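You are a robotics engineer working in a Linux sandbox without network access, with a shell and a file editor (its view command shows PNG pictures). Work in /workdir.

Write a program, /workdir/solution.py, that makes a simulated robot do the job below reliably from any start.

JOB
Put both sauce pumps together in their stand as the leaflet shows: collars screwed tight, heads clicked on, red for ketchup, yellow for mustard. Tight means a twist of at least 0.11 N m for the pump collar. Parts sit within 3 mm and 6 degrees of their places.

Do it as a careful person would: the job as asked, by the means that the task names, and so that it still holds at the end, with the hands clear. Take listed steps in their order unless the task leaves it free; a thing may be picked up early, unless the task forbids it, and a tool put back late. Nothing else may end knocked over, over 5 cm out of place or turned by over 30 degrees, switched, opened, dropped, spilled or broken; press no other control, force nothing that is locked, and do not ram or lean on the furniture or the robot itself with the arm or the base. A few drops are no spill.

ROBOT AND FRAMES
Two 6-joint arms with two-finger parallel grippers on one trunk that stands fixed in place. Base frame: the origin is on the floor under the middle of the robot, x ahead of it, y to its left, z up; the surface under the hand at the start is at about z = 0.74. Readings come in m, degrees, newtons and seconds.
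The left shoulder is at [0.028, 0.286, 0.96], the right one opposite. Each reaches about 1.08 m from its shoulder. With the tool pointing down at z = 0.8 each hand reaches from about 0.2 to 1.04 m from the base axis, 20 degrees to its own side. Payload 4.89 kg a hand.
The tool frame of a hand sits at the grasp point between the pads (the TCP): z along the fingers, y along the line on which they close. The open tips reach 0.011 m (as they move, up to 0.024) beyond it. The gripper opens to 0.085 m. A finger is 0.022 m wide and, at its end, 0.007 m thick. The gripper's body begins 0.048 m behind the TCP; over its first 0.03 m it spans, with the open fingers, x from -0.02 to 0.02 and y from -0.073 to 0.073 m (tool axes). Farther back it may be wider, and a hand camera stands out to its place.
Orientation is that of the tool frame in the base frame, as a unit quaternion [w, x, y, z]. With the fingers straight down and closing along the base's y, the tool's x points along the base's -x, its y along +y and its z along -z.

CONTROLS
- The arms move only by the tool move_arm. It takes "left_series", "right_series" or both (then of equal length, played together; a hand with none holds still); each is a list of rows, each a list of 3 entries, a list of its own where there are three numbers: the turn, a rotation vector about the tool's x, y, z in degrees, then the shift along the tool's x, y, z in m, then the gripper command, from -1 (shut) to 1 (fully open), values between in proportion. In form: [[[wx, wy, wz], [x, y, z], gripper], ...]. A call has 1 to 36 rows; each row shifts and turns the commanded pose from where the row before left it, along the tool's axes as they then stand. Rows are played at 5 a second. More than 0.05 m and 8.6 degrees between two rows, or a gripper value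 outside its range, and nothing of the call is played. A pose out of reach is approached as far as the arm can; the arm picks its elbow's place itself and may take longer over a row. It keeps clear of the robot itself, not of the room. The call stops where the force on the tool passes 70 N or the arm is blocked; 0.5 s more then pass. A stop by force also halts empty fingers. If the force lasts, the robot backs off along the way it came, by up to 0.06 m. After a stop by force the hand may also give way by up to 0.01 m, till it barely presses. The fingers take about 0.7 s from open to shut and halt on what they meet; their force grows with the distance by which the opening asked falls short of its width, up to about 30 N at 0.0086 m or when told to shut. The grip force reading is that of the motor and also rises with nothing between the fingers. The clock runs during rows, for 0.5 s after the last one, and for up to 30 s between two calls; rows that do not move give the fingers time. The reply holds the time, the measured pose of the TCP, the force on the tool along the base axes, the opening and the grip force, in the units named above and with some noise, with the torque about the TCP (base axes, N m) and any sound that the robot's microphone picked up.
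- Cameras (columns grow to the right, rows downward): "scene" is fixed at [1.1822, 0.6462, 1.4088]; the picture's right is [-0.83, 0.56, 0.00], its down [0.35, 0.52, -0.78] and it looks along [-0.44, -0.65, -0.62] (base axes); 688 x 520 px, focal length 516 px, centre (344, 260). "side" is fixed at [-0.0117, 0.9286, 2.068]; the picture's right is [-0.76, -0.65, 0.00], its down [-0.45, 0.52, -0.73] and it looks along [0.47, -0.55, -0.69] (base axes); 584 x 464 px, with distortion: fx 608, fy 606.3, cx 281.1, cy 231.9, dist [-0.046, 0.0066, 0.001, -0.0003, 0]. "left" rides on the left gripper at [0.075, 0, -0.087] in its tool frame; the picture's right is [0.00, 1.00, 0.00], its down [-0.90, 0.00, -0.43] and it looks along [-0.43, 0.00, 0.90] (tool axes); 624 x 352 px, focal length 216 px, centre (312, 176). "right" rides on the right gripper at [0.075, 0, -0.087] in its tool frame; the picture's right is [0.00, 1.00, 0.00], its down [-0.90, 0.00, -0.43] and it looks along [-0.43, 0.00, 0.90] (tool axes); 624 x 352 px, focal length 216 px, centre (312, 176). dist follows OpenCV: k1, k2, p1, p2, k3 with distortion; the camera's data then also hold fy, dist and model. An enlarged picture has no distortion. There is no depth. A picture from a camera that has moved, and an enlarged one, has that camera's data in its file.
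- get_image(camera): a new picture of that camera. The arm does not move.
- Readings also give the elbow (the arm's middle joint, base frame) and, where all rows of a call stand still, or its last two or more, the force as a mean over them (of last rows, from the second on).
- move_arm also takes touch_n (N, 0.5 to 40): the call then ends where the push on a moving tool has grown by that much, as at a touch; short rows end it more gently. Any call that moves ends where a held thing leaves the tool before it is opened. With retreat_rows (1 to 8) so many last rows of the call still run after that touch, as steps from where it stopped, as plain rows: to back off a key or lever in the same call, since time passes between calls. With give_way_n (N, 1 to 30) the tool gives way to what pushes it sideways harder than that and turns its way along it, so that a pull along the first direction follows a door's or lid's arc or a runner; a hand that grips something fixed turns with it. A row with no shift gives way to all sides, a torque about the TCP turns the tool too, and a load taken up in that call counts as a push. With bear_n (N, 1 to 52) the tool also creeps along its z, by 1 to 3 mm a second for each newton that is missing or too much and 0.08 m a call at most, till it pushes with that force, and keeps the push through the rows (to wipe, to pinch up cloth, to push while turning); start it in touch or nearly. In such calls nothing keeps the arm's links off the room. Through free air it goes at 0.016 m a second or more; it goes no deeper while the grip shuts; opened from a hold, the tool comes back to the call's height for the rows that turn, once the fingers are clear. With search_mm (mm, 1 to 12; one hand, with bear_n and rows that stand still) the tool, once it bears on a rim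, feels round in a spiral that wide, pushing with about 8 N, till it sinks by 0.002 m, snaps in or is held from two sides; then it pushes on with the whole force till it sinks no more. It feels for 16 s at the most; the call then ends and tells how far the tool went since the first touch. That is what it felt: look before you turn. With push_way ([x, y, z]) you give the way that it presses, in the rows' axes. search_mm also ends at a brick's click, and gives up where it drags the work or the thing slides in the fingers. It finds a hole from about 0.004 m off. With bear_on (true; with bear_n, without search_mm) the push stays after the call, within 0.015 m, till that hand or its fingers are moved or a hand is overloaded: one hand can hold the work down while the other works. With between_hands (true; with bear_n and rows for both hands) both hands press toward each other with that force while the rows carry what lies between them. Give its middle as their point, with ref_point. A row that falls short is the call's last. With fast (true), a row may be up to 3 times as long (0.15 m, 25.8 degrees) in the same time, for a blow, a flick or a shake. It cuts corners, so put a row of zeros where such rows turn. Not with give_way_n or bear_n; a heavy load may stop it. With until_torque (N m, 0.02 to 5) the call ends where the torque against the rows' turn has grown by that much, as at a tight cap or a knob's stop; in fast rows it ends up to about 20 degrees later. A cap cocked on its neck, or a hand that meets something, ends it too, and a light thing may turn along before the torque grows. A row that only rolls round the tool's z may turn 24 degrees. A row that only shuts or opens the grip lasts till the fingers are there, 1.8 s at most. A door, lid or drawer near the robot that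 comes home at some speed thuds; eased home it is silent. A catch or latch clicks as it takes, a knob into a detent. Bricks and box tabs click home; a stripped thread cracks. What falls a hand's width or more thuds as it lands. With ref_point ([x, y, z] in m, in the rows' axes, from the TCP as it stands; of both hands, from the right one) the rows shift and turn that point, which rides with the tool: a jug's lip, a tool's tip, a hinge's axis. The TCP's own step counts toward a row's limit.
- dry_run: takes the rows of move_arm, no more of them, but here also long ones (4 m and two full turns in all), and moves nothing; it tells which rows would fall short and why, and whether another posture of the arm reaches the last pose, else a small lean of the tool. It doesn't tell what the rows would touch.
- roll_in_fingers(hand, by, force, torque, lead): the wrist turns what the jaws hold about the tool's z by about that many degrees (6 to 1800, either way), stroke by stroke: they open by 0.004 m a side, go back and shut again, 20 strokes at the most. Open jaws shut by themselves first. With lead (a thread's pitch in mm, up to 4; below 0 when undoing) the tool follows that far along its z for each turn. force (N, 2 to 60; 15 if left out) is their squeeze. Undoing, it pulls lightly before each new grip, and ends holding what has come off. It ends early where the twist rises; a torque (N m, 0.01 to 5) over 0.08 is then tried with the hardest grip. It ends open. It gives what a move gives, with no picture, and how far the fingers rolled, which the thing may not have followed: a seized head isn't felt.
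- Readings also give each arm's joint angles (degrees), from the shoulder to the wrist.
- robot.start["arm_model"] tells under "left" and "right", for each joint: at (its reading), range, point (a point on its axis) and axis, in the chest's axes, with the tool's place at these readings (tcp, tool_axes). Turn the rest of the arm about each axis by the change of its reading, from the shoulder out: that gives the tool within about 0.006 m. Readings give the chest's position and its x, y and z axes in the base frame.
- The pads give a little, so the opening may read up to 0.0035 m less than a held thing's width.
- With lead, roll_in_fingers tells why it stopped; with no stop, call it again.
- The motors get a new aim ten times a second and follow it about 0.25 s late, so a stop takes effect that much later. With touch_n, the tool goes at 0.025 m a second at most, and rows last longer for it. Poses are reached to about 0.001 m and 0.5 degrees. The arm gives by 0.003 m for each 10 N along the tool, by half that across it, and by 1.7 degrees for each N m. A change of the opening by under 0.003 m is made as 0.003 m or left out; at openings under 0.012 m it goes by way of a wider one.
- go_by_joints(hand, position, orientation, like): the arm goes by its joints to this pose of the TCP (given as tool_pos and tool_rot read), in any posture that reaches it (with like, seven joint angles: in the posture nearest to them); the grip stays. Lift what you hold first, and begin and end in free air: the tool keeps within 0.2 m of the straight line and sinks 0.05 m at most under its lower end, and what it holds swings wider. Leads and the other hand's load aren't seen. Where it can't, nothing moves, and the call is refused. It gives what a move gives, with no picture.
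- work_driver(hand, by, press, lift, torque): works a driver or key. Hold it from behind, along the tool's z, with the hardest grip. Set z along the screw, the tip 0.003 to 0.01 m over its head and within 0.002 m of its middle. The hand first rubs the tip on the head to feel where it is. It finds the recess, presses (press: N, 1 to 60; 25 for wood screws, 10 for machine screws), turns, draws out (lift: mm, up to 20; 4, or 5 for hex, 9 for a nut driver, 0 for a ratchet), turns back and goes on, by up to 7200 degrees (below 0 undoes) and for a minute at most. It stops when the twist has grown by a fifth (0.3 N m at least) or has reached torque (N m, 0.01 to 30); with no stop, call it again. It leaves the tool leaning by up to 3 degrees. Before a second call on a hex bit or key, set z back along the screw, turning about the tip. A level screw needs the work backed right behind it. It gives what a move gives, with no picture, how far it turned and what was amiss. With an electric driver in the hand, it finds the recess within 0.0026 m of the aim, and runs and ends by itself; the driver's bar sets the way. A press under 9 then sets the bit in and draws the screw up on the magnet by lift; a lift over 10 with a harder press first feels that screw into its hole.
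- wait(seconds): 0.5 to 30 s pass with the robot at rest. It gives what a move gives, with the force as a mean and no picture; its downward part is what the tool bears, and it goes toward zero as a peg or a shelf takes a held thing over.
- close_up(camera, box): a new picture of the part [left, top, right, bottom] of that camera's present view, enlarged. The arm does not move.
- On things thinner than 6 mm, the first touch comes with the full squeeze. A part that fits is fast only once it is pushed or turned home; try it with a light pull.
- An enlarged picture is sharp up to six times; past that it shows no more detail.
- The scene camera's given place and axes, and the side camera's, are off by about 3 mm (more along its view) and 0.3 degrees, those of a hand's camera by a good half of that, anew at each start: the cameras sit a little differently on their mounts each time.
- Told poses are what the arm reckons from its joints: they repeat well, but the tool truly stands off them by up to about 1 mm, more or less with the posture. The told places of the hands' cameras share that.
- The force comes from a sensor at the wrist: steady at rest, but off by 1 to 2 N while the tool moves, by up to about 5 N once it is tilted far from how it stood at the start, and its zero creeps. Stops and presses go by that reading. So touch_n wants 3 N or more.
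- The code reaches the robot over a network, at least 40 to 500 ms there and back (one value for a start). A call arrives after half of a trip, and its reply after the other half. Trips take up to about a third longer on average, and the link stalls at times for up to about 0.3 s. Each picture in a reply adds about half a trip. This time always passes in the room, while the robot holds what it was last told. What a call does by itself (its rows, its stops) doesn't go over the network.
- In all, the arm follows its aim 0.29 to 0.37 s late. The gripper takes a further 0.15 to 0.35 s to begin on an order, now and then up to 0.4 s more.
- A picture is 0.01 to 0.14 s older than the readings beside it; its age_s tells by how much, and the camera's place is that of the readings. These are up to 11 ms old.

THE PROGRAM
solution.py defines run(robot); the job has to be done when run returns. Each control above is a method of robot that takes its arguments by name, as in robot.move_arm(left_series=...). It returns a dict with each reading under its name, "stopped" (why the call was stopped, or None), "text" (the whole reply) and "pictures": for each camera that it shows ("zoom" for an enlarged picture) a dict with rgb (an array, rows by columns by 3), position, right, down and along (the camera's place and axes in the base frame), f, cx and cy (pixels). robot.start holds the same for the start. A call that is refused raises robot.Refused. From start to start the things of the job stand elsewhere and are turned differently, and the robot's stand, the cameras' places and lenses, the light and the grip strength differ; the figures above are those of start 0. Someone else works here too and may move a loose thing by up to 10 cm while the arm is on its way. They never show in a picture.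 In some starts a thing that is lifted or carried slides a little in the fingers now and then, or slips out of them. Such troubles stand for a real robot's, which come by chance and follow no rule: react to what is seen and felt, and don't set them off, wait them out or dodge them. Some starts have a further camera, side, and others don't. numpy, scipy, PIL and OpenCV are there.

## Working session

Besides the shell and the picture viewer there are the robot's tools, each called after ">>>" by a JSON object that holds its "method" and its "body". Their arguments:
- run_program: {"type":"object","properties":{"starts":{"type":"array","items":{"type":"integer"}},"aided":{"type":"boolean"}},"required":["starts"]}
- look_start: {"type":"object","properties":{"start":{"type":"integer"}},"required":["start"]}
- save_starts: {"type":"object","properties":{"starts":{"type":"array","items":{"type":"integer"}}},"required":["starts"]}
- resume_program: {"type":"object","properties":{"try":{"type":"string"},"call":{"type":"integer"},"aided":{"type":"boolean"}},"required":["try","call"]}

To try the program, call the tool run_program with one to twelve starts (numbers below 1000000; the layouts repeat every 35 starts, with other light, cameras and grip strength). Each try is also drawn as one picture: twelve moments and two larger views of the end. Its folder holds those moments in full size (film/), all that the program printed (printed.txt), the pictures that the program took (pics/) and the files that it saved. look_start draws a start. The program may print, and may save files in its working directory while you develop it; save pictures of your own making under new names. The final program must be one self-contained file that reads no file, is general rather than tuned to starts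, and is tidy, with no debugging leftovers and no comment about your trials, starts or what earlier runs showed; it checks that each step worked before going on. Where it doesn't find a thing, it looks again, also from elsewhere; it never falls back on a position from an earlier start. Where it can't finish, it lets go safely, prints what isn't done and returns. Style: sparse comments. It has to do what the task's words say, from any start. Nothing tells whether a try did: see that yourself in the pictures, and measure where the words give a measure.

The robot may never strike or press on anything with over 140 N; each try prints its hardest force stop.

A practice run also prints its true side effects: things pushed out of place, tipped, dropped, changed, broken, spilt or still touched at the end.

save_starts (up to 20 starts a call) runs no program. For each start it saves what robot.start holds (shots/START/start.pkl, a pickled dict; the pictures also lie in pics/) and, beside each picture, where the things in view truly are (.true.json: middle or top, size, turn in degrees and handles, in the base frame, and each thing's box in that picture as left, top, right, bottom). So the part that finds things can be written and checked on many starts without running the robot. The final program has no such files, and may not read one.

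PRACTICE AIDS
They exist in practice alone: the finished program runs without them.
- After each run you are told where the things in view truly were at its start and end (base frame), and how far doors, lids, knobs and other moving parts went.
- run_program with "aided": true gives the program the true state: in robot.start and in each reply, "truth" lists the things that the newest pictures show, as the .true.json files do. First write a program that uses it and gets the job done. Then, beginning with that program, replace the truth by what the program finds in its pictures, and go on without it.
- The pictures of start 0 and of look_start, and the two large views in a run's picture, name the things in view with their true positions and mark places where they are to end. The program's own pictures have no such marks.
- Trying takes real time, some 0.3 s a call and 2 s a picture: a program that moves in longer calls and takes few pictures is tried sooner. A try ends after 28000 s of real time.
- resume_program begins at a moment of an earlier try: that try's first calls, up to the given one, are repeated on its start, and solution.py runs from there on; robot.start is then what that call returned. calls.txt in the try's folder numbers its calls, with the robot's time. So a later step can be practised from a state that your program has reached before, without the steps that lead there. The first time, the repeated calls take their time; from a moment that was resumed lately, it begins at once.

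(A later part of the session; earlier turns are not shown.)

```bash
cd /workdir && sed -n 294,345p src/h_job.py && cat src/e_find.py
```

```text
            return False
        off = (part.T - seat)[:3, 3]
        debug('note', f'seated: off {off * 1000} tilt {angle(part.axis, UP):.1f} yaw {wrap(bearing(part.T[:3, 0]) - bearing(seat[:3, 0])):.1f}')
        proud = off[2] > (0.0045 if part.kind == 'collar' else 0.0025)
        askew = angle(part.axis, UP) > 4.5 or part.kind == 'head' and angle(part.T[:3, 0], seat[:3, 0]) > 3.5
        if proud or askew or np.linalg.norm(off) > 0.006:
            return False
        part.T = frame((*part.T[:2, 3], seat[2, 3]), part.axis if part.kind == 'plunger' else UP, part.T[:3, 0])
        return True

    def in_bore(self, pump, part):
        """Looks down the barrel: its foot is black without the ball, and so is its ledge without the spring."""
        barrel = pump.parts['barrel']
        top, hand = at(barrel.T, z=0.107), self.nearest_hand(barrel.middle)
        self.go(hand, self.viewpoint(hand, top + around(0.005, 0), 0.17, (89.9,)))
        self.play({hand: [hand.aim]})
        view = self.look(hand, top + around(0.024, 0))
        trial = fit(Thing('barrel', barrel.T), [view], freedom((0.002, 0.002, 0), (0, 0, 5)), tries=400)
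        debug('fit', self, 'bore', [view], trial, barrel.T, ())
        if trial.score < 0.25:
            raise Missing('the barrel is not where it was')
        grey, steps = view.rgb.mean(2), np.arange(-1.5, 1.6, 0.25)

        def brightness(r, z, x=0, y=0):
            ring = apply(trial.T, (around(r, z, 40) + (x, y, 0)) * MM)
            return np.percentile(sample(grey, view.project(ring)[0][None]), 70)

        debug('note', f'bore {part.kind} {(brightness(4, 20) if part.kind == "ball" else min(brightness(10, 23, x, y) for x in steps for y in steps)) / brightness(11, 55):.2f}')
        if part.kind == 'ball':
            return brightness(4, 20) > 0.5 * brightness(11, 55)
        return min(brightness(10, 23, x, y) for x in steps for y in steps) > 0.33 * brightness(11, 55)

    def landed(self, pump, kind):
        """Looks on the pump for a part that is nowhere on the table, and returns it if it sits right there."""
        part, hand = Thing(kind, pump.seat(kind), pump.colour), self.nearest_hand(at(pump.seat(kind)))
        self.things.append(part)
        if kind not in SUNKEN:
            self.go(hand, self.viewpoint(hand, at(pump.mouth(kind)) + around(0.012, 0.01), 0.2, (55, 70)))
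            self.post_watcher(hand, pump, kind, hand.aim)
        return part if self.seated(hand, pump, part) else None

    # ------------------------------------------------------------ putting on

    def align(self, hand, pump):
        """Brings the held part over its mouth, by what both cameras show."""
        part = hand.held
        way = self.placing(hand, part, hand.hold, hand.width, pump)[1]
        for _ in range(4):
            if way is None:
                break
            self.post_watcher(hand, pump, part.kind, way.hover, way.final, way.away)
            if not close(hand.aim, way.hover, 0.02, 10):
# ---------------------------------------------------------------- finding things on the table

def rests(tilt, step=360, spins=(0,), first=0, last=360):
    """Orientations with the axis at a tilt, for all ways round."""
    return [spin(way) @ pose(turn=EY * tilt) @ spin(own) for way in range(first, last, step) for own in spins]


BOARD_TOP = TABLE + 0.008
RESTS = {
    'left board': [rests(0, 3)], 'right board': [rests(0, 3)], 'stand': [rests(0, 3, last=180), rests(0, 3, first=180)],
    'leaflet': [rests(0, 1, first=way, last=way + 90) for way in range(-45, 315, 90)],
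    'jar': [rests(0), rests(9, 36), rests(90, 8, last=180), rests(90, 8, first=180)],
    'cover': [rests(0), rests(6, 45), rests(180)],
    'barrel': [rests(0, 15, last=60), rests(86, 5, (0, 30), last=180), rests(86, 5, (0, 30), first=180)],
    'ball': [rests(0)],
    'spring': [rests(0, 90), rests(90, 10, (0, 90, 180, 270), first=90, last=270)],
    'plunger': [rests(0), rests(95, 6), rests(86, 6)],
    'collar': [rests(0), rests(18, 45), rests(90, 12)],
    'head': [rests(0, 15), rests(22, 60, range(0, 360, 24)), rests(82, 12, (-74, 74)), rests(180, 15)],
}
FLOORS = ('left board', 'right board', 'stand')
FLAT = (*FLOORS, 'leaflet')


def lowest(thing):
    rows = thing.shape.edges
    upward = (rows[:, 3:6] @ thing.T[:3, :3].T)[:, 2]
    return (apply(thing.T, rows[:, :3])[:, 2] - np.abs(rows[:, 6]) * np.sqrt(1 - np.minimum(upward ** 2, 1))).min()


def body(thing):
    return np.vstack([apply(thing.T, solid.skin(0.02)) for solid in thing.shape.solids])


def solids_of(things):
    return [solid for thing in things for solid in thing.solids()]


def distance(points, solids, limit=0.03):
    """Signed distance from points to the nearest solid; what is beyond the limit counts as the limit."""
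    flat = points.reshape(-1, 3)
    out = np.full(len(flat), limit)
    low, high = flat.min(0), flat.max(0)
    for T, solid in solids:
        if np.linalg.norm(T[:3, 3] - np.clip(T[:3, 3], low, high)) < solid.reach + limit:
            local = (flat - T[:3, 3]) @ T[:3, :3]
            near = np.flatnonzero(np.einsum('ij,ij->i', local, local) < (solid.reach + limit) ** 2)
            out[near] = np.minimum(out[near], solid.distance(local[near]))
    return out.reshape(points.shape[:-1])


def looks(points, views, others):
    """The share of some points on a surface that shows each colour, is dark, or glitters as small steel does."""
    found = [np.zeros((1, 4))]
    for view in views:
        uv = view.project(points)[0]
        uv = uv[None, view.shows(uv) & ~view.hidden(points, others, 0.001) & ~view.hidden(points, view.hand, -0.001)]
        if uv.size:
            energy = sample(view.tensor, uv)[0] @ (1, 0, 1)
            hsv = cv2.cvtColor(sample(view.rgb, uv), cv2.COLOR_RGB2HSV)[0]
            found.append(np.c_[hsv, energy / (energy + view.noise ** 2)])
    hue, saturation, value, busy = np.vstack(found).T
    vivid = saturation * value > 12 + 0.2 * value
    out = {name: np.mean(vivid & (np.abs(wrap(hue - middle)) < width))
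           for name, middle, width in (('red', 357, 22), ('yellow', 48, 22), ('blue', 212, 28), ('green', 145, 32))}
    return {**out, 'dark': np.mean(~vivid & (value < 130)), 'glitter': (busy.mean() / 0.75) ** 2}


def judge(thing, views, others):
    """The edge score, lowered where the surface looks wrong or little of the thing was seen."""
    score = thing.score * thing.seen / (thing.seen + 0.15)
    for names, expected, points in thing.shape.patches:
        shiny = names == ['glitter']
        share = looks(apply(thing.T, points), views, others if shiny else others + thing.solids())
        thing.colour = max(names, key=share.get)
        score *= np.clip(share[thing.colour] / expected, 0.25, 2 if shiny else 1)
    return score


def leeway(thing):
    """How far a roughly known pose of a resting thing may be off."""
    if thing.kind in FLAT:
        return freedom((0.003, 0.003, 0.0005), (0, 0, 2))
    return freedom((0.002, 0.002, 0.0007), (1, 1, 5)) if thing.level else freedom(0.002, 5)


def refit(thing, views, spread, others, slides, stride=1):
    """Long parts also match, less well, when slid or spun along themselves: tries those poses too."""
    steps = np.arange(-5, 6) if slides else np.zeros(1)
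    if thing.kind == 'spring':
        moves = [(0.00185 * k, 90 * k) for k in steps] if slides else [(0, turn) for turn in range(0, 360, 45)]
    elif thing.kind in ('barrel', 'plunger'):
        moves = [(0.0025 * k, turn) for k in steps[::2] for turn in ((0, 20, 40) if thing.kind == 'barrel' else (0,))]
    else:
        return thing
    tries = [Thing(thing.kind, thing.T @ pose(UP * slide, UP * turn)) for slide, turn in [(0, 0)] + moves]
    thing.T = max(tries, key=lambda t: judge(fit(t, views, spread * 0.5, others, 0, stride, 1), views, others)).T
    return fit(thing, views, spread, others, 600)


class Search:
    """Casts the picture edges of all views onto level planes, where edges that lie in a plane add up."""
    CELL, RISE, PAD = 0.002, 0.004, 130

    def __init__(self, views, low, high):
        self.views, self.low = views, np.array(low)
        self.cells = np.ceil((np.array(high) - low) / self.CELL).astype(int)
        self.rays = [self.edge_rays(view) for view in views]
        self.planes = {}
        above = dict(rgb=np.zeros((400, 400, 3)), position=UP * 10, along=-UP, right=EX, f=4000, cx=200, cy=200)
        self.above = View(above, np.zeros(3), OPEN)
        self.above.hand = []

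    @staticmethod
    def edge_rays(view):
        xx, xy, yy = np.moveaxis(view.tensor, -1, 0)
        turn, energy = 0.5 * np.arctan2(2 * xy, xx - yy), np.hypot(2 * xy, xx - yy)
        normal = np.dstack([np.cos(turn), np.sin(turn)])
        uv = np.dstack(np.meshgrid(*map(np.arange, view.size))).astype(np.float32)
        strength = energy / (energy + view.noise ** 2 + 0.1 * cv2.dilate(energy, np.ones((7, 7))))
        keep = (energy >= sample(energy, uv + normal)) & (energy > sample(energy, uv - normal)) & (strength > 0.35)
        rays = view.rays(uv[keep])
        across = np.cross(rays, np.c_[-normal[keep][:, 1], normal[keep][:, 0]] @ view.axes[:2])
        rays = rays / -np.minimum(rays[:, 2:], -0.2)
        weight = strength[keep] * np.exp(2j * np.arctan2(across[:, 1], across[:, 0])) / view.f
        keep = ~view.hidden(view.eye + rays * (view.eye[2] - TABLE), view.hand, -0.002)
        return rays[keep], weight[keep]

    def explain(self, thing):
        """Takes the edges of a known thing out of the search."""
        solids = thing.solids()[1 if thing.kind in FLOORS else 0:]
        for i, (view, (rays, weight)) in enumerate(zip(self.views, self.rays)):
            keep = ~view.hidden(view.eye + rays * (view.eye[2] - TABLE), solids, -0.0012)
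            self.rays[i] = rays[keep], weight[keep]
        self.planes = {}

    def plane(self, level):
        if level not in self.planes:
            size = self.cells + 2 * self.PAD
            field, cover = np.zeros(size.prod(), complex), np.zeros(size, np.float32)
            for view, (rays, weight) in zip(self.views, self.rays):
                drop = view.eye[2] - TABLE - level * self.RISE
                cell = np.rint(((view.eye + rays * drop)[:, :2] - self.low) / self.CELL).astype(int) + self.PAD
                keep = np.all((cell >= 0) & (cell < size), 1)
                np.add.at(field, cell[keep] @ (size[1], 1), weight[keep] * drop / self.CELL)
                corners = view.rays(np.array([(0, 0), (1, 0), (1, 1), (0, 1)]) * view.size)
                corners = view.eye + corners * drop / -np.minimum(corners[:, 2:], -0.2)
                corners = (corners[:, :2] - self.low) / self.CELL
                cover += cv2.fillConvexPoly(np.zeros(size, np.uint8), np.int32(corners[:, ::-1] + self.PAD), 1)
            field = cv2.GaussianBlur(np.float32(np.dstack([field.real, field.imag]).reshape(*size, 2)), (0, 0), 0.75)
            field *= (2 / (cover + 0.7))[..., None]
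            field *= 100 / np.maximum(np.hypot(field[..., 0], field[..., 1]), 1)[..., None]
            turns = np.arange(8) * np.pi / 4
            self.planes[level] = [np.int8(field[..., 0] * np.cos(a) + field[..., 1] * np.sin(a)) for a in turns]
        return self.planes[level]

    def match(self, thing):
        """The coarse score of a thing, as it is posed over the origin, for every cell."""
        points, _, _, across, weight = contour(thing, self.above)
        cells = np.rint(points[:, :2] / self.CELL).astype(int) + self.PAD
        levels = np.rint((points[:, 2] - TABLE) / self.RISE).astype(int)
        turns = np.rint(bearing(across) / 22.5).astype(int) % 8
        total = np.zeros(self.cells, np.int16)
        picks = np.searchsorted(np.cumsum(weight), (np.arange(64) + 0.5) / 64 * weight.sum())
        for k in picks:
            (i, j), (n, m) = cells[k], self.cells
            total += self.plane(levels[k])[turns[k]][i:i + n, j:j + m]
        return total

    def guesses(self, kind, count, boards):
        """The most likely poses of a kind of thing, for each way in which it may rest."""
        grid = self.low + self.CELL * np.moveaxis(np.indices(self.cells), 0, -1)
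        off_board = np.full(self.cells, 1.0)
        for board in boards:
            local = (grid - board.T[:2, 3]) @ board.T[:2, :2]
            off_board = np.minimum(off_board, (np.abs(local) - board.shape.solids[0].half[:2]).max(-1))
        out = []
        for family in RESTS[kind]:
            best, which, poses = np.zeros(self.cells, np.int16), np.zeros(self.cells, np.int16), []
            slack = 0.004 if Thing(kind, family[0]).level else 0.03
            floors = [(TABLE, True)] if kind in FLAT else [(TABLE, off_board > -slack), (BOARD_TOP, off_board < slack)]
            for turn in family:
                thing = Thing(kind, turn)
                resting = shifted(turn, -thing.middle * (1, 1, 0) - UP * (0 if kind in FLAT else lowest(thing)))
                for floor, allowed in floors:
                    poses.append(shifted(resting, UP * floor))
                    total = self.match(Thing(kind, poses[-1])) * allowed
                    which[total > best] = len(poses) - 1
                    np.maximum(best, total, out=best)
            peaks = np.argwhere((best == cv2.dilate(best, np.ones((7, 7)))) & (best > 500))
            for i, j in peaks[np.argsort(-best[tuple(peaks.T)])[:count]]:
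                out.append(Thing(kind, shifted(poses[which[i, j]], (*grid[i, j], 0))))
        return out

    def confirms(self, thing, others):
        """Whether a known thing is still at its place."""
        trial = fit(Thing(thing.kind, thing.T), self.views, leeway(thing), others, 100, 2, 2)
        there = judge(trial, self.views, others) > max(0.15, 0.65 * thing.score * (thing.kind not in FLAT))
        thing.T = trial.T if there else thing.T
        return there

    def find(self, kind, count, known, credible):
        """Up to so many things of a kind that keep out of the known ones and of each other."""
        others, found = solids_of(known), []
        guesses = self.guesses(kind, count + (1 if kind in FLAT else 3), [t for t in known if t.kind in FLOORS])
        guesses.sort(key=lambda t: -judge(fit(t, self.views, leeway(t), others, 100, 2, 2), self.views, others))
        guesses = guesses[:count + 3]
        for thing in guesses:
            refit(thing, self.views, leeway(thing), others, not thing.upright, 2)
            thing.score = judge(thing, self.views, others)
        self.tried = guesses
        for thing in sorted(guesses, key=lambda t: -t.score):
            points = apply(thing.T, thing.shape.edges[:, :3])
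            apart = all(np.linalg.norm(thing.middle - t.middle) > 0.016 for t in found)
            inside = np.mean(distance(points, others + solids_of(found)) < -0.002)
            if len(found) < count and thing.score > 0.15 and apart and inside < 0.1 and credible(thing):
                found.append(thing)
        for thing in found:
            self.explain(thing)
        return found
```

```bash
cd /workdir && sed -n 1,300p src/f_plan.py
```

```text
# ---------------------------------------------------------------- keeping clear

ROOM_SIDE = 0.8
FLOOR_CREDIT = 0.005    # the fingers may come this much nearer to a floor than to other things
BALL_AT = np.r_[0.3:1:5j, 2:3:10j, 4, 5.33:7:6j, 7.33:8:3j]
BALL_RADII = np.interp(BALL_AT, (0, 2, 2.3, 2.9, 3, 4, 5, 7, 7.5), (65, 68, 50, 48, 56, 45, 56, 58, 45)) * MM
BALL_WEIGHTS = np.maximum(1 - np.abs(BALL_AT[:, None] - np.arange(9)), 0)


def arm_balls(hand, T):
    """The middles of balls that cover the arm at these tool poses."""
    corners = arm_at(hand, joints_for(hand, T)[0])[1]
    upper = corners[..., :2, :] + corners[..., 3:4, :] - corners[..., 2:3, :]
    stub = corners[..., 2:3, :] + 0.05 * unit(corners[..., 2:3, :] - corners[..., 1:2, :])
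    return BALL_WEIGHTS @ np.concatenate([upper, corners[..., 1:3, :], stub, corners[..., 2:, :]], -2)


def hand_solids(T, gap):
    return [(T @ solid.T, solid) for solid in gripper_boxes(gap) + [Tube(0, 42, -290, -145)]]


def arm_solids(hand, T, gap):
    return hand_solids(T, gap) + [(pose(p), Ball(r)) for p, r in zip(arm_balls(hand, T), BALL_RADII)]


@lru_cache(None)
def hand_skin(gap_mm, step):
    return np.vstack([box.skin(step if k < 8 else 1.7 * step) for k, box in enumerate(gripper_boxes(gap_mm * MM))])


def skin(gap, step=0.006):
    return hand_skin(round(gap / MM), step)


def clearance(hand, poses, points, solids, side=ROOM_SIDE, floor=TABLE - FLOOR_CREDIT):
    """For each tool pose, how near the arm and some points that ride with the tool come to anything."""
    out = []
    for p, radii, limit in ((apply(poses, points), 0, 0.03), (arm_balls(hand, poses), BALL_RADII, 0.1)):
        room = np.minimum(p[..., 2] - floor, side - np.abs(p[..., 1]))
        out.append((np.minimum(distance(p, solids, limit), room) - radii).min(-1))
    return np.minimum(*out)


def sweep(T, way, steps):
    return np.array([shifted(T, way * s) for s in steps])


def drawn_back(T, *steps):
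    return sweep(T, -T[:3, 2], steps)


def joint_line(hand, A, B, step=0.045, turn=8.0):
    """Tool poses on the way from A to B that is straight in the joints, without A."""
    first, last = joints_for(hand, A)[0], joints_for(hand, B)[0]
    share = np.linspace(0, 1, 61)
    fine = arm_at(hand, first + np.outer(share, last - first))[0]
    turns = np.degrees(Rotation.from_matrix(np.swapaxes(fine[:-1, :3, :3], 1, 2) @ fine[1:, :3, :3]).magnitude())
    shifts = np.linalg.norm(np.diff(fine[:, :3, 3], axis=0), axis=1)
    effort = np.r_[0, np.cumsum(np.maximum(shifts / step, turns / turn) + 1e-9)]
    share = np.interp(np.linspace(0, effort[-1], int(effort[-1]) + 2)[1:], effort, share)
    return arm_at(hand, first + np.outer(share, last - first))[0]


def raised(hand, T, rise):
    """A pose higher by so much, drawn in toward the shoulder where it would be out of reach."""
    inward = unit((shoulder(hand) - T[:3, 3]) * (1, 1, 0))
    poses = sweep(shifted(T, UP * rise), inward, np.arange(0, 0.3, 0.01))
    within = np.flatnonzero(joints_for(hand, poses)[1] > 0)
    return poses[within[0]] if len(within) else None


def strain(hand, *poses):
    """A cost for poses near the ends of the joints' ranges; infinite beyond them."""
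    margin = np.min([joints_for(hand, T)[1] for T in poses], 0)
    return np.where(margin > 0, np.maximum(1 - margin / 15, 0) ** 2 * 1.5, np.inf)


def travel(hand, A, B):
    return np.abs(joints_for(hand, A)[0] - joints_for(hand, B)[0]).max(-1) / 360


def cheapest(costs, extra, patience=60):
    """The best of some options, where each has a known cost and a further one that is slow to work out."""
    best, which, misses = np.inf, None, 0
    for k in np.argsort(costs):
        if not costs[k] < best - 0.05 or misses > patience:
            break
        total = costs[k] + extra(k)
        misses += best < np.inf
        if total < best:
            best, which = total, k
    return best, which


# ---------------------------------------------------------------- grasps and seats

# Where a part may be gripped: its width there, that stretch of its axis, the lowest that a finger may reach, the leans
# of the tool, the step round the axis, and the grip's place off the axis, along and across the way the fingers close.
Zone = namedtuple('Zone', 'width bottom top lowest leans step along aside', defaults=(0, (), 15, 0, 0))
ZONES = {
    'jar': [Zone(4.6, 50, 85, 60, (0, 10, 20, 35, 50), along=r) for r in (42.25, -42.25)],
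    'cover': [Zone(43, 10.5, 22, 11.5, (0, 10, 20, 30)), *(Zone(36, 6, 10, along=r) for r in (28, -28))],
    'barrel': [Zone(39, 85, 94, 74, (0, 15, 30, 45), 60), Zone(28.6, 5, 84, 38, (45, 55, 65, 75, 87))],
    'ball': [Zone(16, 4, 12, -3, (0, 10, 20, 30), aside=aside) for aside in (0, 4, -4)],
    'spring': [Zone(20, 2, 50, 21, (0, 15, 30, 45, 55, 65, 75, 90))],
    'plunger': [Zone(10, 25, 78, 28, (0, 15, 30, 45, 55, 65, 75, 85, 95)), Zone(21, 1, 14)],
    'collar': [Zone(39, 1, 17, 1.5, (0, 10, 20, 30, 45))],
    'head': [Zone(33.6, 12, 22, 4.5, (0, 10, 20, 30, 45, 60, 75)), Zone(30, 0, 9.5)],
}
Grip = namedtuple('Grip', 'G width cost step')
BULKY = ('leaflet', 'jar', 'barrel', 'cover')
LYING = {'barrel': 86, 'spring': 90, 'plunger': 94}
# In the leaflet's order: what a part goes onto, its height there, the height of the mouth that it enters,
# and the height that the fingers must stay above.
Seat = namedtuple('Seat', 'base height mouth ledge')
SEATS = {
    'jar': Seat('stand', 8, 50, 50),
    'cover': Seat('jar', 79, 85, 85),
    'barrel': Seat('cover', -63, 22, 22),
    'ball': Seat('barrel', 5, 106, 106),
    'spring': Seat('barrel', 23, 106, 106),
    'plunger': Seat('barrel', 73, 106, 106),
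    'collar': Seat('barrel', 100.5, 151, 94),
    'head': Seat('plunger', 67, 78, 40),
}
HOVER, ABOVE_MOUTH, BACK_OFF, PASS_OPENING = 0.07, 0.014, 0.06, 0.014
# Poses between the arms in which a part may be handed over.
MEETINGS = frame(np.random.default_rng(2).uniform((0.58, -0.12, 0.98), (0.8, 0.12, 1.12), (6000, 3)),
                 *np.random.default_rng(3).normal(size=(2, 6000, 3)))
# The holding hand takes the cover's boss and the barrel's hexagon together: its lean, the height over the cover's foot
# at which it points, how far short of that it stays, and a cost.
HOLDS = ((79, 0.0248, 0.0125, 0), (72, 0.0235, 0.0165, 1))
HOLD_AWAY, HOLD_OPENING, HOLD_WIDTH = 0.08, 0.062, 0.044
# The turning hand swings about a point between its pads that lies on the pump's axis.
TURN_HEIGHT, TURN_PIVOT, TURN_AWAY, TURN_OPENING, TURN_WIDTH, STROKE_STEP = 0.0475, 0.0185, 0.055, 0.05, 0.039, 8


def finger_low(G, width):
    """The height on a part that the fingers reach down to, for a tool pose in the part's frame."""
    return apply(G, np.array([(x, 0, fingertip(width)) for x in (-0.011, 0.011)]))[..., 2].min(-1)


def drop_for(kind, G, width):
    return np.maximum((SEATS[kind].ledge + 1.5 - SEATS[kind].height) * MM - finger_low(G, width), 0)


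@lru_cache(None)
def grips_for(kind, direct):
    """Ways to hold a part, but for the turn about its axis. Only direct ones let it be put on its pump."""
    out = []
    for zone in ZONES[kind]:
        width, length, stretch = zone.width * MM, zone.top - zone.bottom, np.arange(zone.bottom + 0.25, zone.top, 0.5)
        leans, lows = zone.leans, np.arange(zone.lowest, zone.top - 4, 1.5 if length < 20 else 5)
        if not direct:
            leans, lows = range(0, 181, 15), np.arange(zone.bottom - 10, zone.top + 10, 4 if length < 20 else 9)
        for lean in sorted({sign * lean for lean in leans for sign in (1, -1)}):
            c, s = np.cos(np.radians(lean)), np.sin(np.radians(lean))
            for reach in (2, 4, 6, 9) if lean % 180 else (6,):
                for height in lows + reach * c + 11 * abs(s):
                    across, depth = (stretch - height) * s, reach + (stretch - height) * c
                    touched = depth[(np.abs(across) < 9.5) & (depth > 1) & (depth < 30)]
                    contact = min(0.5 * len(touched) / min(length, 18), 1)
                    if contact > 0.35:
                        G = frame(np.array([zone.along, 0, height]) * MM, (0, s, -c), np.array([0, c, s]))
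                        G = G @ pose((zone.aside * MM, 0, reach * MM - fingertip(width)))
                        cost = 3 * (1 - contact) ** 2 + 1.5 * max(1 - touched.max() / 18, 0) + abs(zone.aside) / 10
                        if direct:
                            cost += abs(lean) / 40 + drop_for(kind, G, width) / 0.04
                        out.append(Grip(G, width, cost, zone.step))
    if kind == 'plunger' and not direct:
        for reach, x in product((0.002, 0.0035, 0.006), (EY, -EY)):
            by_its_ends = frame(UP * 0.039, EX, x) @ pose(UP * (reach - fingertip(0.078)))
            out.append(Grip(by_its_ends, 0.078, 4 - 100 * reach, 15))
    return out


class Pump:
    def __init__(self, colour):
        self.colour, self.parts, self.tight = colour, {}, False

    def built(self):
        return [part for kind, part in self.parts.items() if kind != 'stand']

    def bears(self, thing):
        return np.linalg.norm((thing.middle - self.seat('jar')[:3, 3])[:2]) < 0.05

    def seat(self, kind, height=None):
        """The upright pose at a height on the thing that this kind of part goes onto, turned as the spout should be."""
        seat = SEATS[kind]
        base = self.parts[seat.base]
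        point = at(base.T, WELLS[self.colour] * MM if kind == 'jar' else 0, 0, seat.mouth * MM)
        if kind == 'collar':
            point = at(base.T, z=base.shape.height)
        level = base.T[2, 3] + (seat.height if height is None else height) * MM
        return frame((*point[:2], level), UP, -self.parts['stand'].T[:3, 1])

    def mouth(self, kind):
        if kind == 'collar':
            plunger = self.parts['plunger']
            return shifted(self.seat(kind), at(plunger.T, z=plunger.shape.height) - at(self.seat(kind)))
        return self.seat(kind, SEATS[kind].mouth)


class Hand:
    def __init__(self, name, T):
        self.name, self.aim, self.gap, self.grip = name, T, OPEN, 1.0
        self.held = self.hold = self.width = None
        self.bias, self.mount_error, self.calm = np.zeros(6), np.zeros(3), 1

    def ask(self, opening):
        self.gap, self.grip = opening, min(2 * opening / OPEN - 1, 1.0)

    def skin(self, step):
        points = [skin(self.gap, step)]
        if self.held:
            points += [apply(inverse(self.hold), solid.skin(step)) for solid in self.held.shape.solids]
        return np.vstack(points)


class Placing:
    """The tool's poses for putting a part, held with the grip G, through a mouth to its seat."""

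    def __init__(self, seat, mouth, G, opening, drop=0.0):
        self.opening, self.drop = opening, drop
        self.final, self.entry = shifted(seat @ G, UP * drop), mouth @ G
        self.hover = shifted(self.entry, UP * ABOVE_MOUTH)
        self.away = self.final @ pose(-UP * BACK_OFF)


class Grasp:
    def __init__(self, hand, T, width, opening, lift):
        self.hand, self.T, self.width, self.opening = hand, T, width, opening
        self.hover, self.lifted = T @ pose(-UP * HOVER), shifted(T, UP * lift)


class Scene:
    """What is known to stand where, and plans for the arms among it."""

    def __init__(self, hands):
        self.hands, self.things = hands, []

    def obstacles(self, *without, sunk=FLOOR_CREDIT):
        out = []
        for thing in self.things:
            if thing not in without and all(thing is not hand.held for hand in self.hands.values()):
                solids = thing.solids()
                if thing.kind in FLOORS:
                    solids[0] = shifted(solids[0][0], -UP * sunk), solids[0][1]
                out += solids
        return out

    def floor_room(self, points):
        """For sets of points, how far they stay above the table and off the boards, whose edges may be a little off."""
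        solids = []
        for T, plate in (thing.solids()[0] for thing in self.things if thing.kind in FLOORS):
            half = plate.half / MM + (1.5, 1.5, 0)
            solids.append((T, Box(*zip(-half, half))))
        return np.minimum(distance(points, solids, 0.002), points[..., 2] - TABLE).min(-1)

    def other(self, hand):
        return self.hands[OTHER[hand.name]]

    def other_arm(self, hand):
        other = self.other(hand)
        return arm_solids(other.name, other.aim, other.gap) + (other.held.solids() if other.held else [])

    def route(self, hand, goal):
        """Tool poses on a free way to the goal, over the tops of the loose parts."""
        solids, points, name = self.obstacles() + self.other_arm(hand), hand.skin(0.012), hand.name
        ends = np.array([hand.aim, goal])
        slack = clearance(name, ends, points, solids, ROOM_SIDE + 0.03)

        @lru_cache(None)
        def room(i, j):
            """The least clearance on a leg, not counting what cannot be helped near the ends."""
            poses = joint_line(name, stops[i], stops[j], 0.025, 6)
            if joints_for(name, poses)[1].min() < min(joints_for(name, ends)[1].min(), 0) - 1:
                return 0
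            off = np.linalg.norm(apply(poses, points[::40])[:, None] - apply(ends, points[::40]), axis=-1).max(-1)
            gaps = clearance(name, poses, points, solids, ROOM_SIDE + 0.03)
            return gaps[gaps < (slack + 0.1 * off).min(1) - 0.004].min(initial=1)

        stops = list(ends)
        if close(*ends, 0.04, 25) and room(0, 1) > 0.015:
            return [*joint_line(name, *ends), goal]
        lows = apply(ends, points)[..., 2].min(1)
        for extra in (0, 0.05, 0.11, 0.2):
            stops += [raised(name, T, max(TABLE + 0.135 - low, 0) + extra) for T, low in zip(ends, lows)]
        rng = np.random.default_rng(1)
        middles = rng.uniform((-35, -15, 50, 80, 60, -90), (35, 25, 115, 150, 120, 90), (40, 6))
        stops += list(arm_at(name, middles)[0])
        ways = [(0, i, *via, j, 1) for i, j, via in product(range(2, 10, 2), range(3, 10, 2), [(), *zip(range(10, 50))])
                if stops[i] is not None and stops[j] is not None]
        ways = [list(zip(way, way[1:])) for way in ways]
        joints = [None if T is None else joints_for(name, T)[0] for T in stops]
        ways.sort(key=lambda legs: sum(60 + np.linalg.norm(joints[i] - joints[j]) for i, j in legs))
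        for wanted, legs in product((0.015, 0.004), ways):
            if all(room(*leg) > wanted for leg in legs[::-1]):
                legs = [(stops[i], stops[j]) for i, j in legs if not close(stops[i], stops[j], 1e-4, 0.01)]
                return [T for A, B in legs for T in (*joint_line(name, A, B), B)]
```

```bash
cd /workdir && cat src/c_shapes.py
```

```text
# ---------------------------------------------------------------- shapes (given in mm)

class Tube:
    def __init__(self, inner, outer, z0, z1, T=np.eye(4)):
        self.inner, self.outer, self.half = inner * MM, outer * MM, (z1 - z0) * MM / 2
        self.T = T @ pose((0, 0, (z0 + z1) * MM / 2))
        self.reach = np.hypot(self.outer, self.half)

    def distance(self, p):
        r = np.hypot(p[..., 0], p[..., 1])
        a = np.maximum(r - self.outer, self.inner - r) if self.inner else r - self.outer
        b = np.abs(p[..., 2]) - self.half
        return np.hypot(np.maximum(a, 0), np.maximum(b, 0)) + np.minimum(np.maximum(a, b), 0)

    def blocks(self, p, way, slack):
        ends = (np.array([[-1], [1]]) * (self.half - slack) - p[:, 2]) / (way[:, 2] + 1e-12)
        t0, t1 = np.maximum(ends.min(0), 0), np.minimum(ends.max(0), 1)
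        nearest = -dot(p[:, :2], way[:, :2]) / (dot(way[:, :2], way[:, :2]) + 1e-12)
        t = np.stack([t0, t1, np.clip(nearest, t0, t1)])
        r = np.hypot(p[:, 0] + t * way[:, 0], p[:, 1] + t * way[:, 1])
        hollow = self.inner + slack if self.inner else 0
        return (t0 < t1) & (r.min(0) < self.outer - slack) & (r.max(0) > hollow)

    def skin(self, step):
        heights = np.linspace(-self.half, self.half, int(np.ceil(2 * self.half / step)) + 1)
        return apply(self.T, np.vstack([around(self.outer, z, int(6 * self.outer / step) + 6) for z in heights]))


class Ball:
    def __init__(self, radius):
        self.reach = radius

    def distance(self, p):
        return np.linalg.norm(p, axis=-1) - self.reach


class Box:
    def __init__(self, x, y, z, T=np.eye(4)):
        low, high = np.sort(np.array([x, y, z]) * MM).T
        self.half = (high - low) / 2
        self.T = T @ pose((low + high) / 2)
        self.reach = np.linalg.norm(self.half)

    def distance(self, p):
        q = np.abs(p) - self.half
        return np.linalg.norm(np.maximum(q, 0), axis=-1) + np.minimum(q.max(-1), 0)

    def blocks(self, p, way, slack):
        ends = (np.array([-1, 1])[:, None, None] * (self.half - slack) - p) / (way + 1e-12)
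        return np.maximum(ends.min(0).max(1), 0) < np.minimum(ends.max(0).min(1), 1)

    def skin(self, step):
        axes = [np.linspace(-h, h, int(np.ceil(2 * h / step)) + 1) for h in self.half]
        p = np.stack(np.meshgrid(*axes), -1).reshape(-1, 3)
        return apply(self.T, p[self.distance(p) > -1e-9])


# An edge sample is a row: point, tangent, radius, weight. With a radius it stands for the outline of a
# round body about that point, which depends on where the camera is.

def edges(points, tangents, radius=0.0, weight=1.0):
    out = np.zeros((len(points), 8))
    out[:, :3], out[:, 3:6], out[:, 6], out[:, 7] = points * MM, unit(tangents), radius * MM, weight
    return out


def outline(points, tangents, radius, weight=1.0):
    return np.vstack([edges(points, tangents, radius * side, weight) for side in (1, -1)])


def circle(r, z, weight=1.0, x=0.0, y=0.0):
    n = int(np.clip(2.5 * r, 20, 64))
    a = np.arange(n) * 360 / n
    return edges(r * heading(a) + (x, y, z), heading(a + 90), 0, weight * r * 2.5 / n)


def segment(a, b, radius=0.0, weight=1.0, step=2.5):
    a, b = np.array(a, float), np.array(b, float)
    n = max(2, int(np.linalg.norm(b - a) / step))
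    points = a + (b - a) * (np.arange(n)[:, None] + 0.5) / n
    if np.any(radius):
        return outline(points, b - a, np.linspace(*np.broadcast_to(radius, 2), n), weight)
    return edges(points, b - a, 0, weight)


def wall(radius, z0, z1, weight=1.0):
    return segment((0, 0, z0), (0, 0, z1), radius, weight)


def polygon(corners, weight=1.0, step=2.5):
    return np.vstack([segment(a, b, 0, weight, step) for a, b in zip(corners, np.roll(corners, 1, 0))])


def rectangle(x, y, z, weight=1.0, step=8.0):
    return polygon(np.array([(x, y, z), (-x, y, z), (-x, -y, z), (x, -y, z)]), weight, step)


def hexagon(z):
    return 22.5 * heading(30 + 60 * np.arange(6)) + (0, 0, z)


def coil():
    turns = np.linspace(0, 8, 153)
    points = 9.15 * heading(360 * turns) + np.outer(np.interp(turns, (0, 0.9, 7.1, 8), (0.8, 2, 48, 49.2)), UP)
    return outline(points, np.gradient(points, axis=0), 0.85, 0.5)


def sphere(r):
    k = np.arange(24)
    z = (k + 0.5) / 24
    tangents = np.sqrt(1 - z * z)[:, None] * heading(137.5 * k) + np.outer(z, UP)
    return outline(np.tile((0.0, 0.0, r), (24, 1)), tangents, r)


class Shape:
    """Solids, edges, and patches of surface: (the looks that a patch may have, the share expected, its points)."""

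    def __init__(self, solids, lines, height, *patches):
        self.solids, self.edges, self.height = solids, np.vstack(lines), height * MM
        self.patches = [(names.split(), share, np.vstack(points) * MM) for names, share, *points in patches]


def around(r, z, n=8, x=0):
    return r * heading(np.arange(n) * 360 / n) + (x, 0, z)


def board_shape(side):
    rings = [(-20.5, -69.5, 11.5, 14.7, 16), (-20.5, 0.5, 12, 15.3, 23), (-20.5, 75.5, 16, 19.3, 26),
             (-95.5, -74.5, 4.5, 8, 15)]
    solids = [Tube(inner, outer, 8, top, pose((x * MM, side * y * MM, 0))) for x, y, inner, outer, top in rings]
    rims = [circle(r, top, 1, x, side * y) for x, y, inner, outer, top in rings for r in (inner, outer)]
    return Shape([Box((-139.5, 139.5), (-121.5, 121.5), (0, 8)), *solids], [rectangle(139.5, 121.5, 8, 2), *rims], 8,
                 ('blue green', 0.5, around(100, 8, 12)))


def leaflet_shape():
    page = frame((0, 0, 0), (-np.sqrt(3), 0, 1), -EY)
    lines = [((-w, h, 0), (w, h, 0)) for w, h in ((211, 1), (201, 9), (201, 97))]
    lines += [((x, 9, 0), (x, 97, 0)) for x in (-211, -201, -101.5, 49.5, 201, 211)]
    lines = [segment(*apply(page, np.array(ends)), step=8) for ends in lines]
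    lines.append(polygon(apply(page, np.array([(59.5, 12, 0), (193.5, 12, 0), (193.5, 80, 0), (59.5, 80, 0)])), 2, 8))
    pumps = {'red': 93.5, 'yellow': 158.5}
    lines += [polygon(apply(page, around(26, 0, 12, x) + 46 * EY), 1, 7) for x in pumps.values()]
    spots = [(colour, 0.4, apply(page, around(4, 0, 4, x) + 46 * EY)) for colour, x in pumps.items()]
    return Shape([Box((-215, 215), (0, 310), (-100, 0), page)], lines, 0, *spots)


def stand_shape():
    wells = WELLS.values()
    solids = [Tube(inner, 49.4, 8, top, pose((x * MM, 0, 0)))
              for x in wells for inner, top in ((0, 42), (45.3, 47.7), (47.3, 50))]
    sides = [segment((x, 0, 15), (x, 0, 43), 49.5) for x in wells]
    rims = [circle(r, z, 1, x)
            for x in wells for r, z in ((45.3, 47.7), (47.3, 50), (48.9, 50), (49.5, 44.3), (49.5, 14.1))]
    bands = [(colour, 0.1, around(49.9, 26, 24, x), around(49.9, 33, 24, x)) for colour, x in WELLS.items()]
    return Shape([Box((-122, 122), (-64, 64), (0, 8)), *solids], [rectangle(121.4, 63.3, 7.7, 1.5), *sides, *rims], 50,
                 *bands)


SPOUT = frame((0, 0, 14.5 * MM), EX, UP)
WELLS = {'red': -60, 'yellow': 60}
SHAPES = {
    'jar': Shape(
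        [Tube(40.5, 44, 0, 85), Tube(0, 44, 0, 3)],
        [circle(44, 85), circle(40.5, 85), circle(44, 1, 0.5), circle(40.5, 3, 0.3), wall(44, 2, 84, 0.7)], 85),
    'cover': Shape(
        [Tube(37, 40, 0, 6), Tube(14.8, 46, 6, 10), Tube(14.8, 21.5, 10, 22)],
        [circle(45.85, 10), circle(45.9, 6.4, 0.5), circle(21.4, 22), circle(21.5, 10.4, 0.7), circle(16.5, 22),
         wall(21.45, 11, 21, 0.5), circle(39.7, 0, 0.5), circle(37, 0, 0.3), circle(15, 6)], 22),
    'barrel': Shape(
        [Tube(0, 14.3, 0, 85), Tube(11, 14.3, 94, 106),
         *(Box((-19.5, 19.5), (-11.25, 11.25), (85, 94), spin(way)) for way in (0, 60, 120))],
        [circle(14, 106), circle(12.25, 106), circle(14.3, 1, 0.7), circle(14.3, 24, 0.3), wall(14.3, 2, 84, 0.8),
         wall(14.5, 95, 105, 0.5), polygon(hexagon(94)), polygon(hexagon(85), 0.7),
         *(segment(a, b, 0, 0.7) for a, b in zip(hexagon(85), hexagon(94)))], 106),
    'ball': Shape(
        [Tube(0, 7, 2, 14)], [sphere(8), circle(5.8, 11, 2)], 16, ('glitter', 1, around(5, 8), around(2, 8, 3))),
    'spring': Shape(
        [Tube(8.4, 10, 0, 50)], [coil()], 50, ('glitter', 1, *(around(7, z, 4) for z in range(1, 50, 6)))),
    'plunger': Shape(
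        [Tube(0, 10.5, 0, 14), Tube(0, 5, 14, 78)],
        [circle(10.5, 14), circle(10.5, 1), wall(10.5, 2, 13), wall(5, 15, 76), circle(5, 77), circle(4, 78)], 78,
        ('dark', 0.4, around(10.5, 7), around(8, 14))),
    'collar': Shape(
        [Tube(15, 19.5, 0, 12), Tube(5.7, 19.5, 12, 17)],
        [circle(19.6, 17), circle(19.7, 11.8), circle(19.6, 0), wall(19.8, 1, 16), circle(7.2, 17), circle(15.2, 0),
         circle(7.2, 12), circle(5.8, 13.5)], 17,
        ('dark', 0.4, around(13, 17), around(19.5, 8), around(17.3, 0))),
    'head': Shape(
        [Tube(0, 15, 0, 14), Tube(0, 16.9, 14, 22), Tube(0, 4.25, 15, 44, SPOUT)],
        [outline(around(15.4, 20.5, 40), heading(np.arange(40) * 9 + 90), 1.5), circle(15, 0), circle(6, 0, 2),
         wall(15, 1, 10), wall((15, 16.9), 10, 20), segment((17, 0, 14.5), (34, 0, 14.5), 4.25, 1.5),
         segment((35, 0, 14), (43, 0, 8.5), 4.25, 1.5)], 22,
        ('red yellow', 0.5, around(10, 22), around(15, 6), around(10, 0), [(x, 0, 18.7) for x in (22, 27, 32)])),
    'stand': stand_shape(), 'left board': board_shape(1), 'right board': board_shape(-1), 'leaflet': leaflet_shape(),
}


def gripper_boxes(gap):
    tip, half = fingertip(gap) / MM, gap / MM / 2
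    boxes = []
    for s in (1, -1):
        boxes += [Box((-11, 11), (s * half, s * (half + 7.5)), (tip - 38, tip - 2)),
                  Box((-9, 9), (s * half, s * (half + 7.5)), (tip - 2, tip)),
                  Box((-7, 7), (s * (half + 7.5), s * (half + 13)), (tip - 40, tip - 6)),
                  Box((-14, 14), (s * half, s * (half + 32)), (tip - 56, tip - 38))]
    wide = max(half + 33, 66)
    return boxes + [Box((-20, 20), (-wide, wide), (-100, tip - 56)), Box((-38, 38), (-38, 38), (-145, -98)),
                    Box((-56, -20), (-18, 18), (-127, -82)), Box((20, 101), (-22, 22), (-125, -84))]


def finger_boxes(gap):
    """What the hand's own camera sees of the gripper."""
    boxes, tip, half = gripper_boxes(gap), fingertip(gap) / MM, gap / MM / 2
    links = [Box((-20, 20), (s * min(half - 1, 12), s * max(half + 33, 66)), (-100, tip - 56)) for s in (1, -1)]
    return boxes[:8] + links + [Box((-20, 20), (-20, 20), (-100, -70))]


class Thing:
    def __init__(self, kind, T, colour=None, shape=None):
        self.kind, self.T, self.colour = kind, T, colour
        self.shape = shape or SHAPES[kind]
        self.score = self.seen = 0.0

    @property
    def axis(self):
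        return self.T[:3, 2]

    @property
    def middle(self):
        return at(self.T, z=self.shape.height / 2)

    @property
    def level(self):
        return abs(self.axis[2]) > 0.999

    @property
    def upright(self):
        return self.axis[2] >= 0.7

    def solids(self):
        return [(self.T @ s.T, s) for s in self.shape.solids]

    def flipped(self):
        return Thing(self.kind, self.T @ pose(UP * self.shape.height, EX * 180))


def pads(gap):
    """The outline of the finger pads as the hand's own camera sees it."""
    tip, lines = fingertip(gap) / MM, []
    for side in (1, -1):
        inner, outer = side * gap / MM / 2, side * (gap / MM / 2 + 6.4)
        lines += [segment((9.9, inner, tip - 0.9), (9.9, outer, tip - 0.9), weight=2, step=0.7),
                  segment((7, inner, tip), (-7, inner, tip), step=1),
                  segment((-11, inner, tip - 4), (-11, inner, tip - 30), step=1),
                  segment((11, outer, tip - 4), (11, outer, tip - 12), step=1)]
    return Shape([], lines, 0)
```

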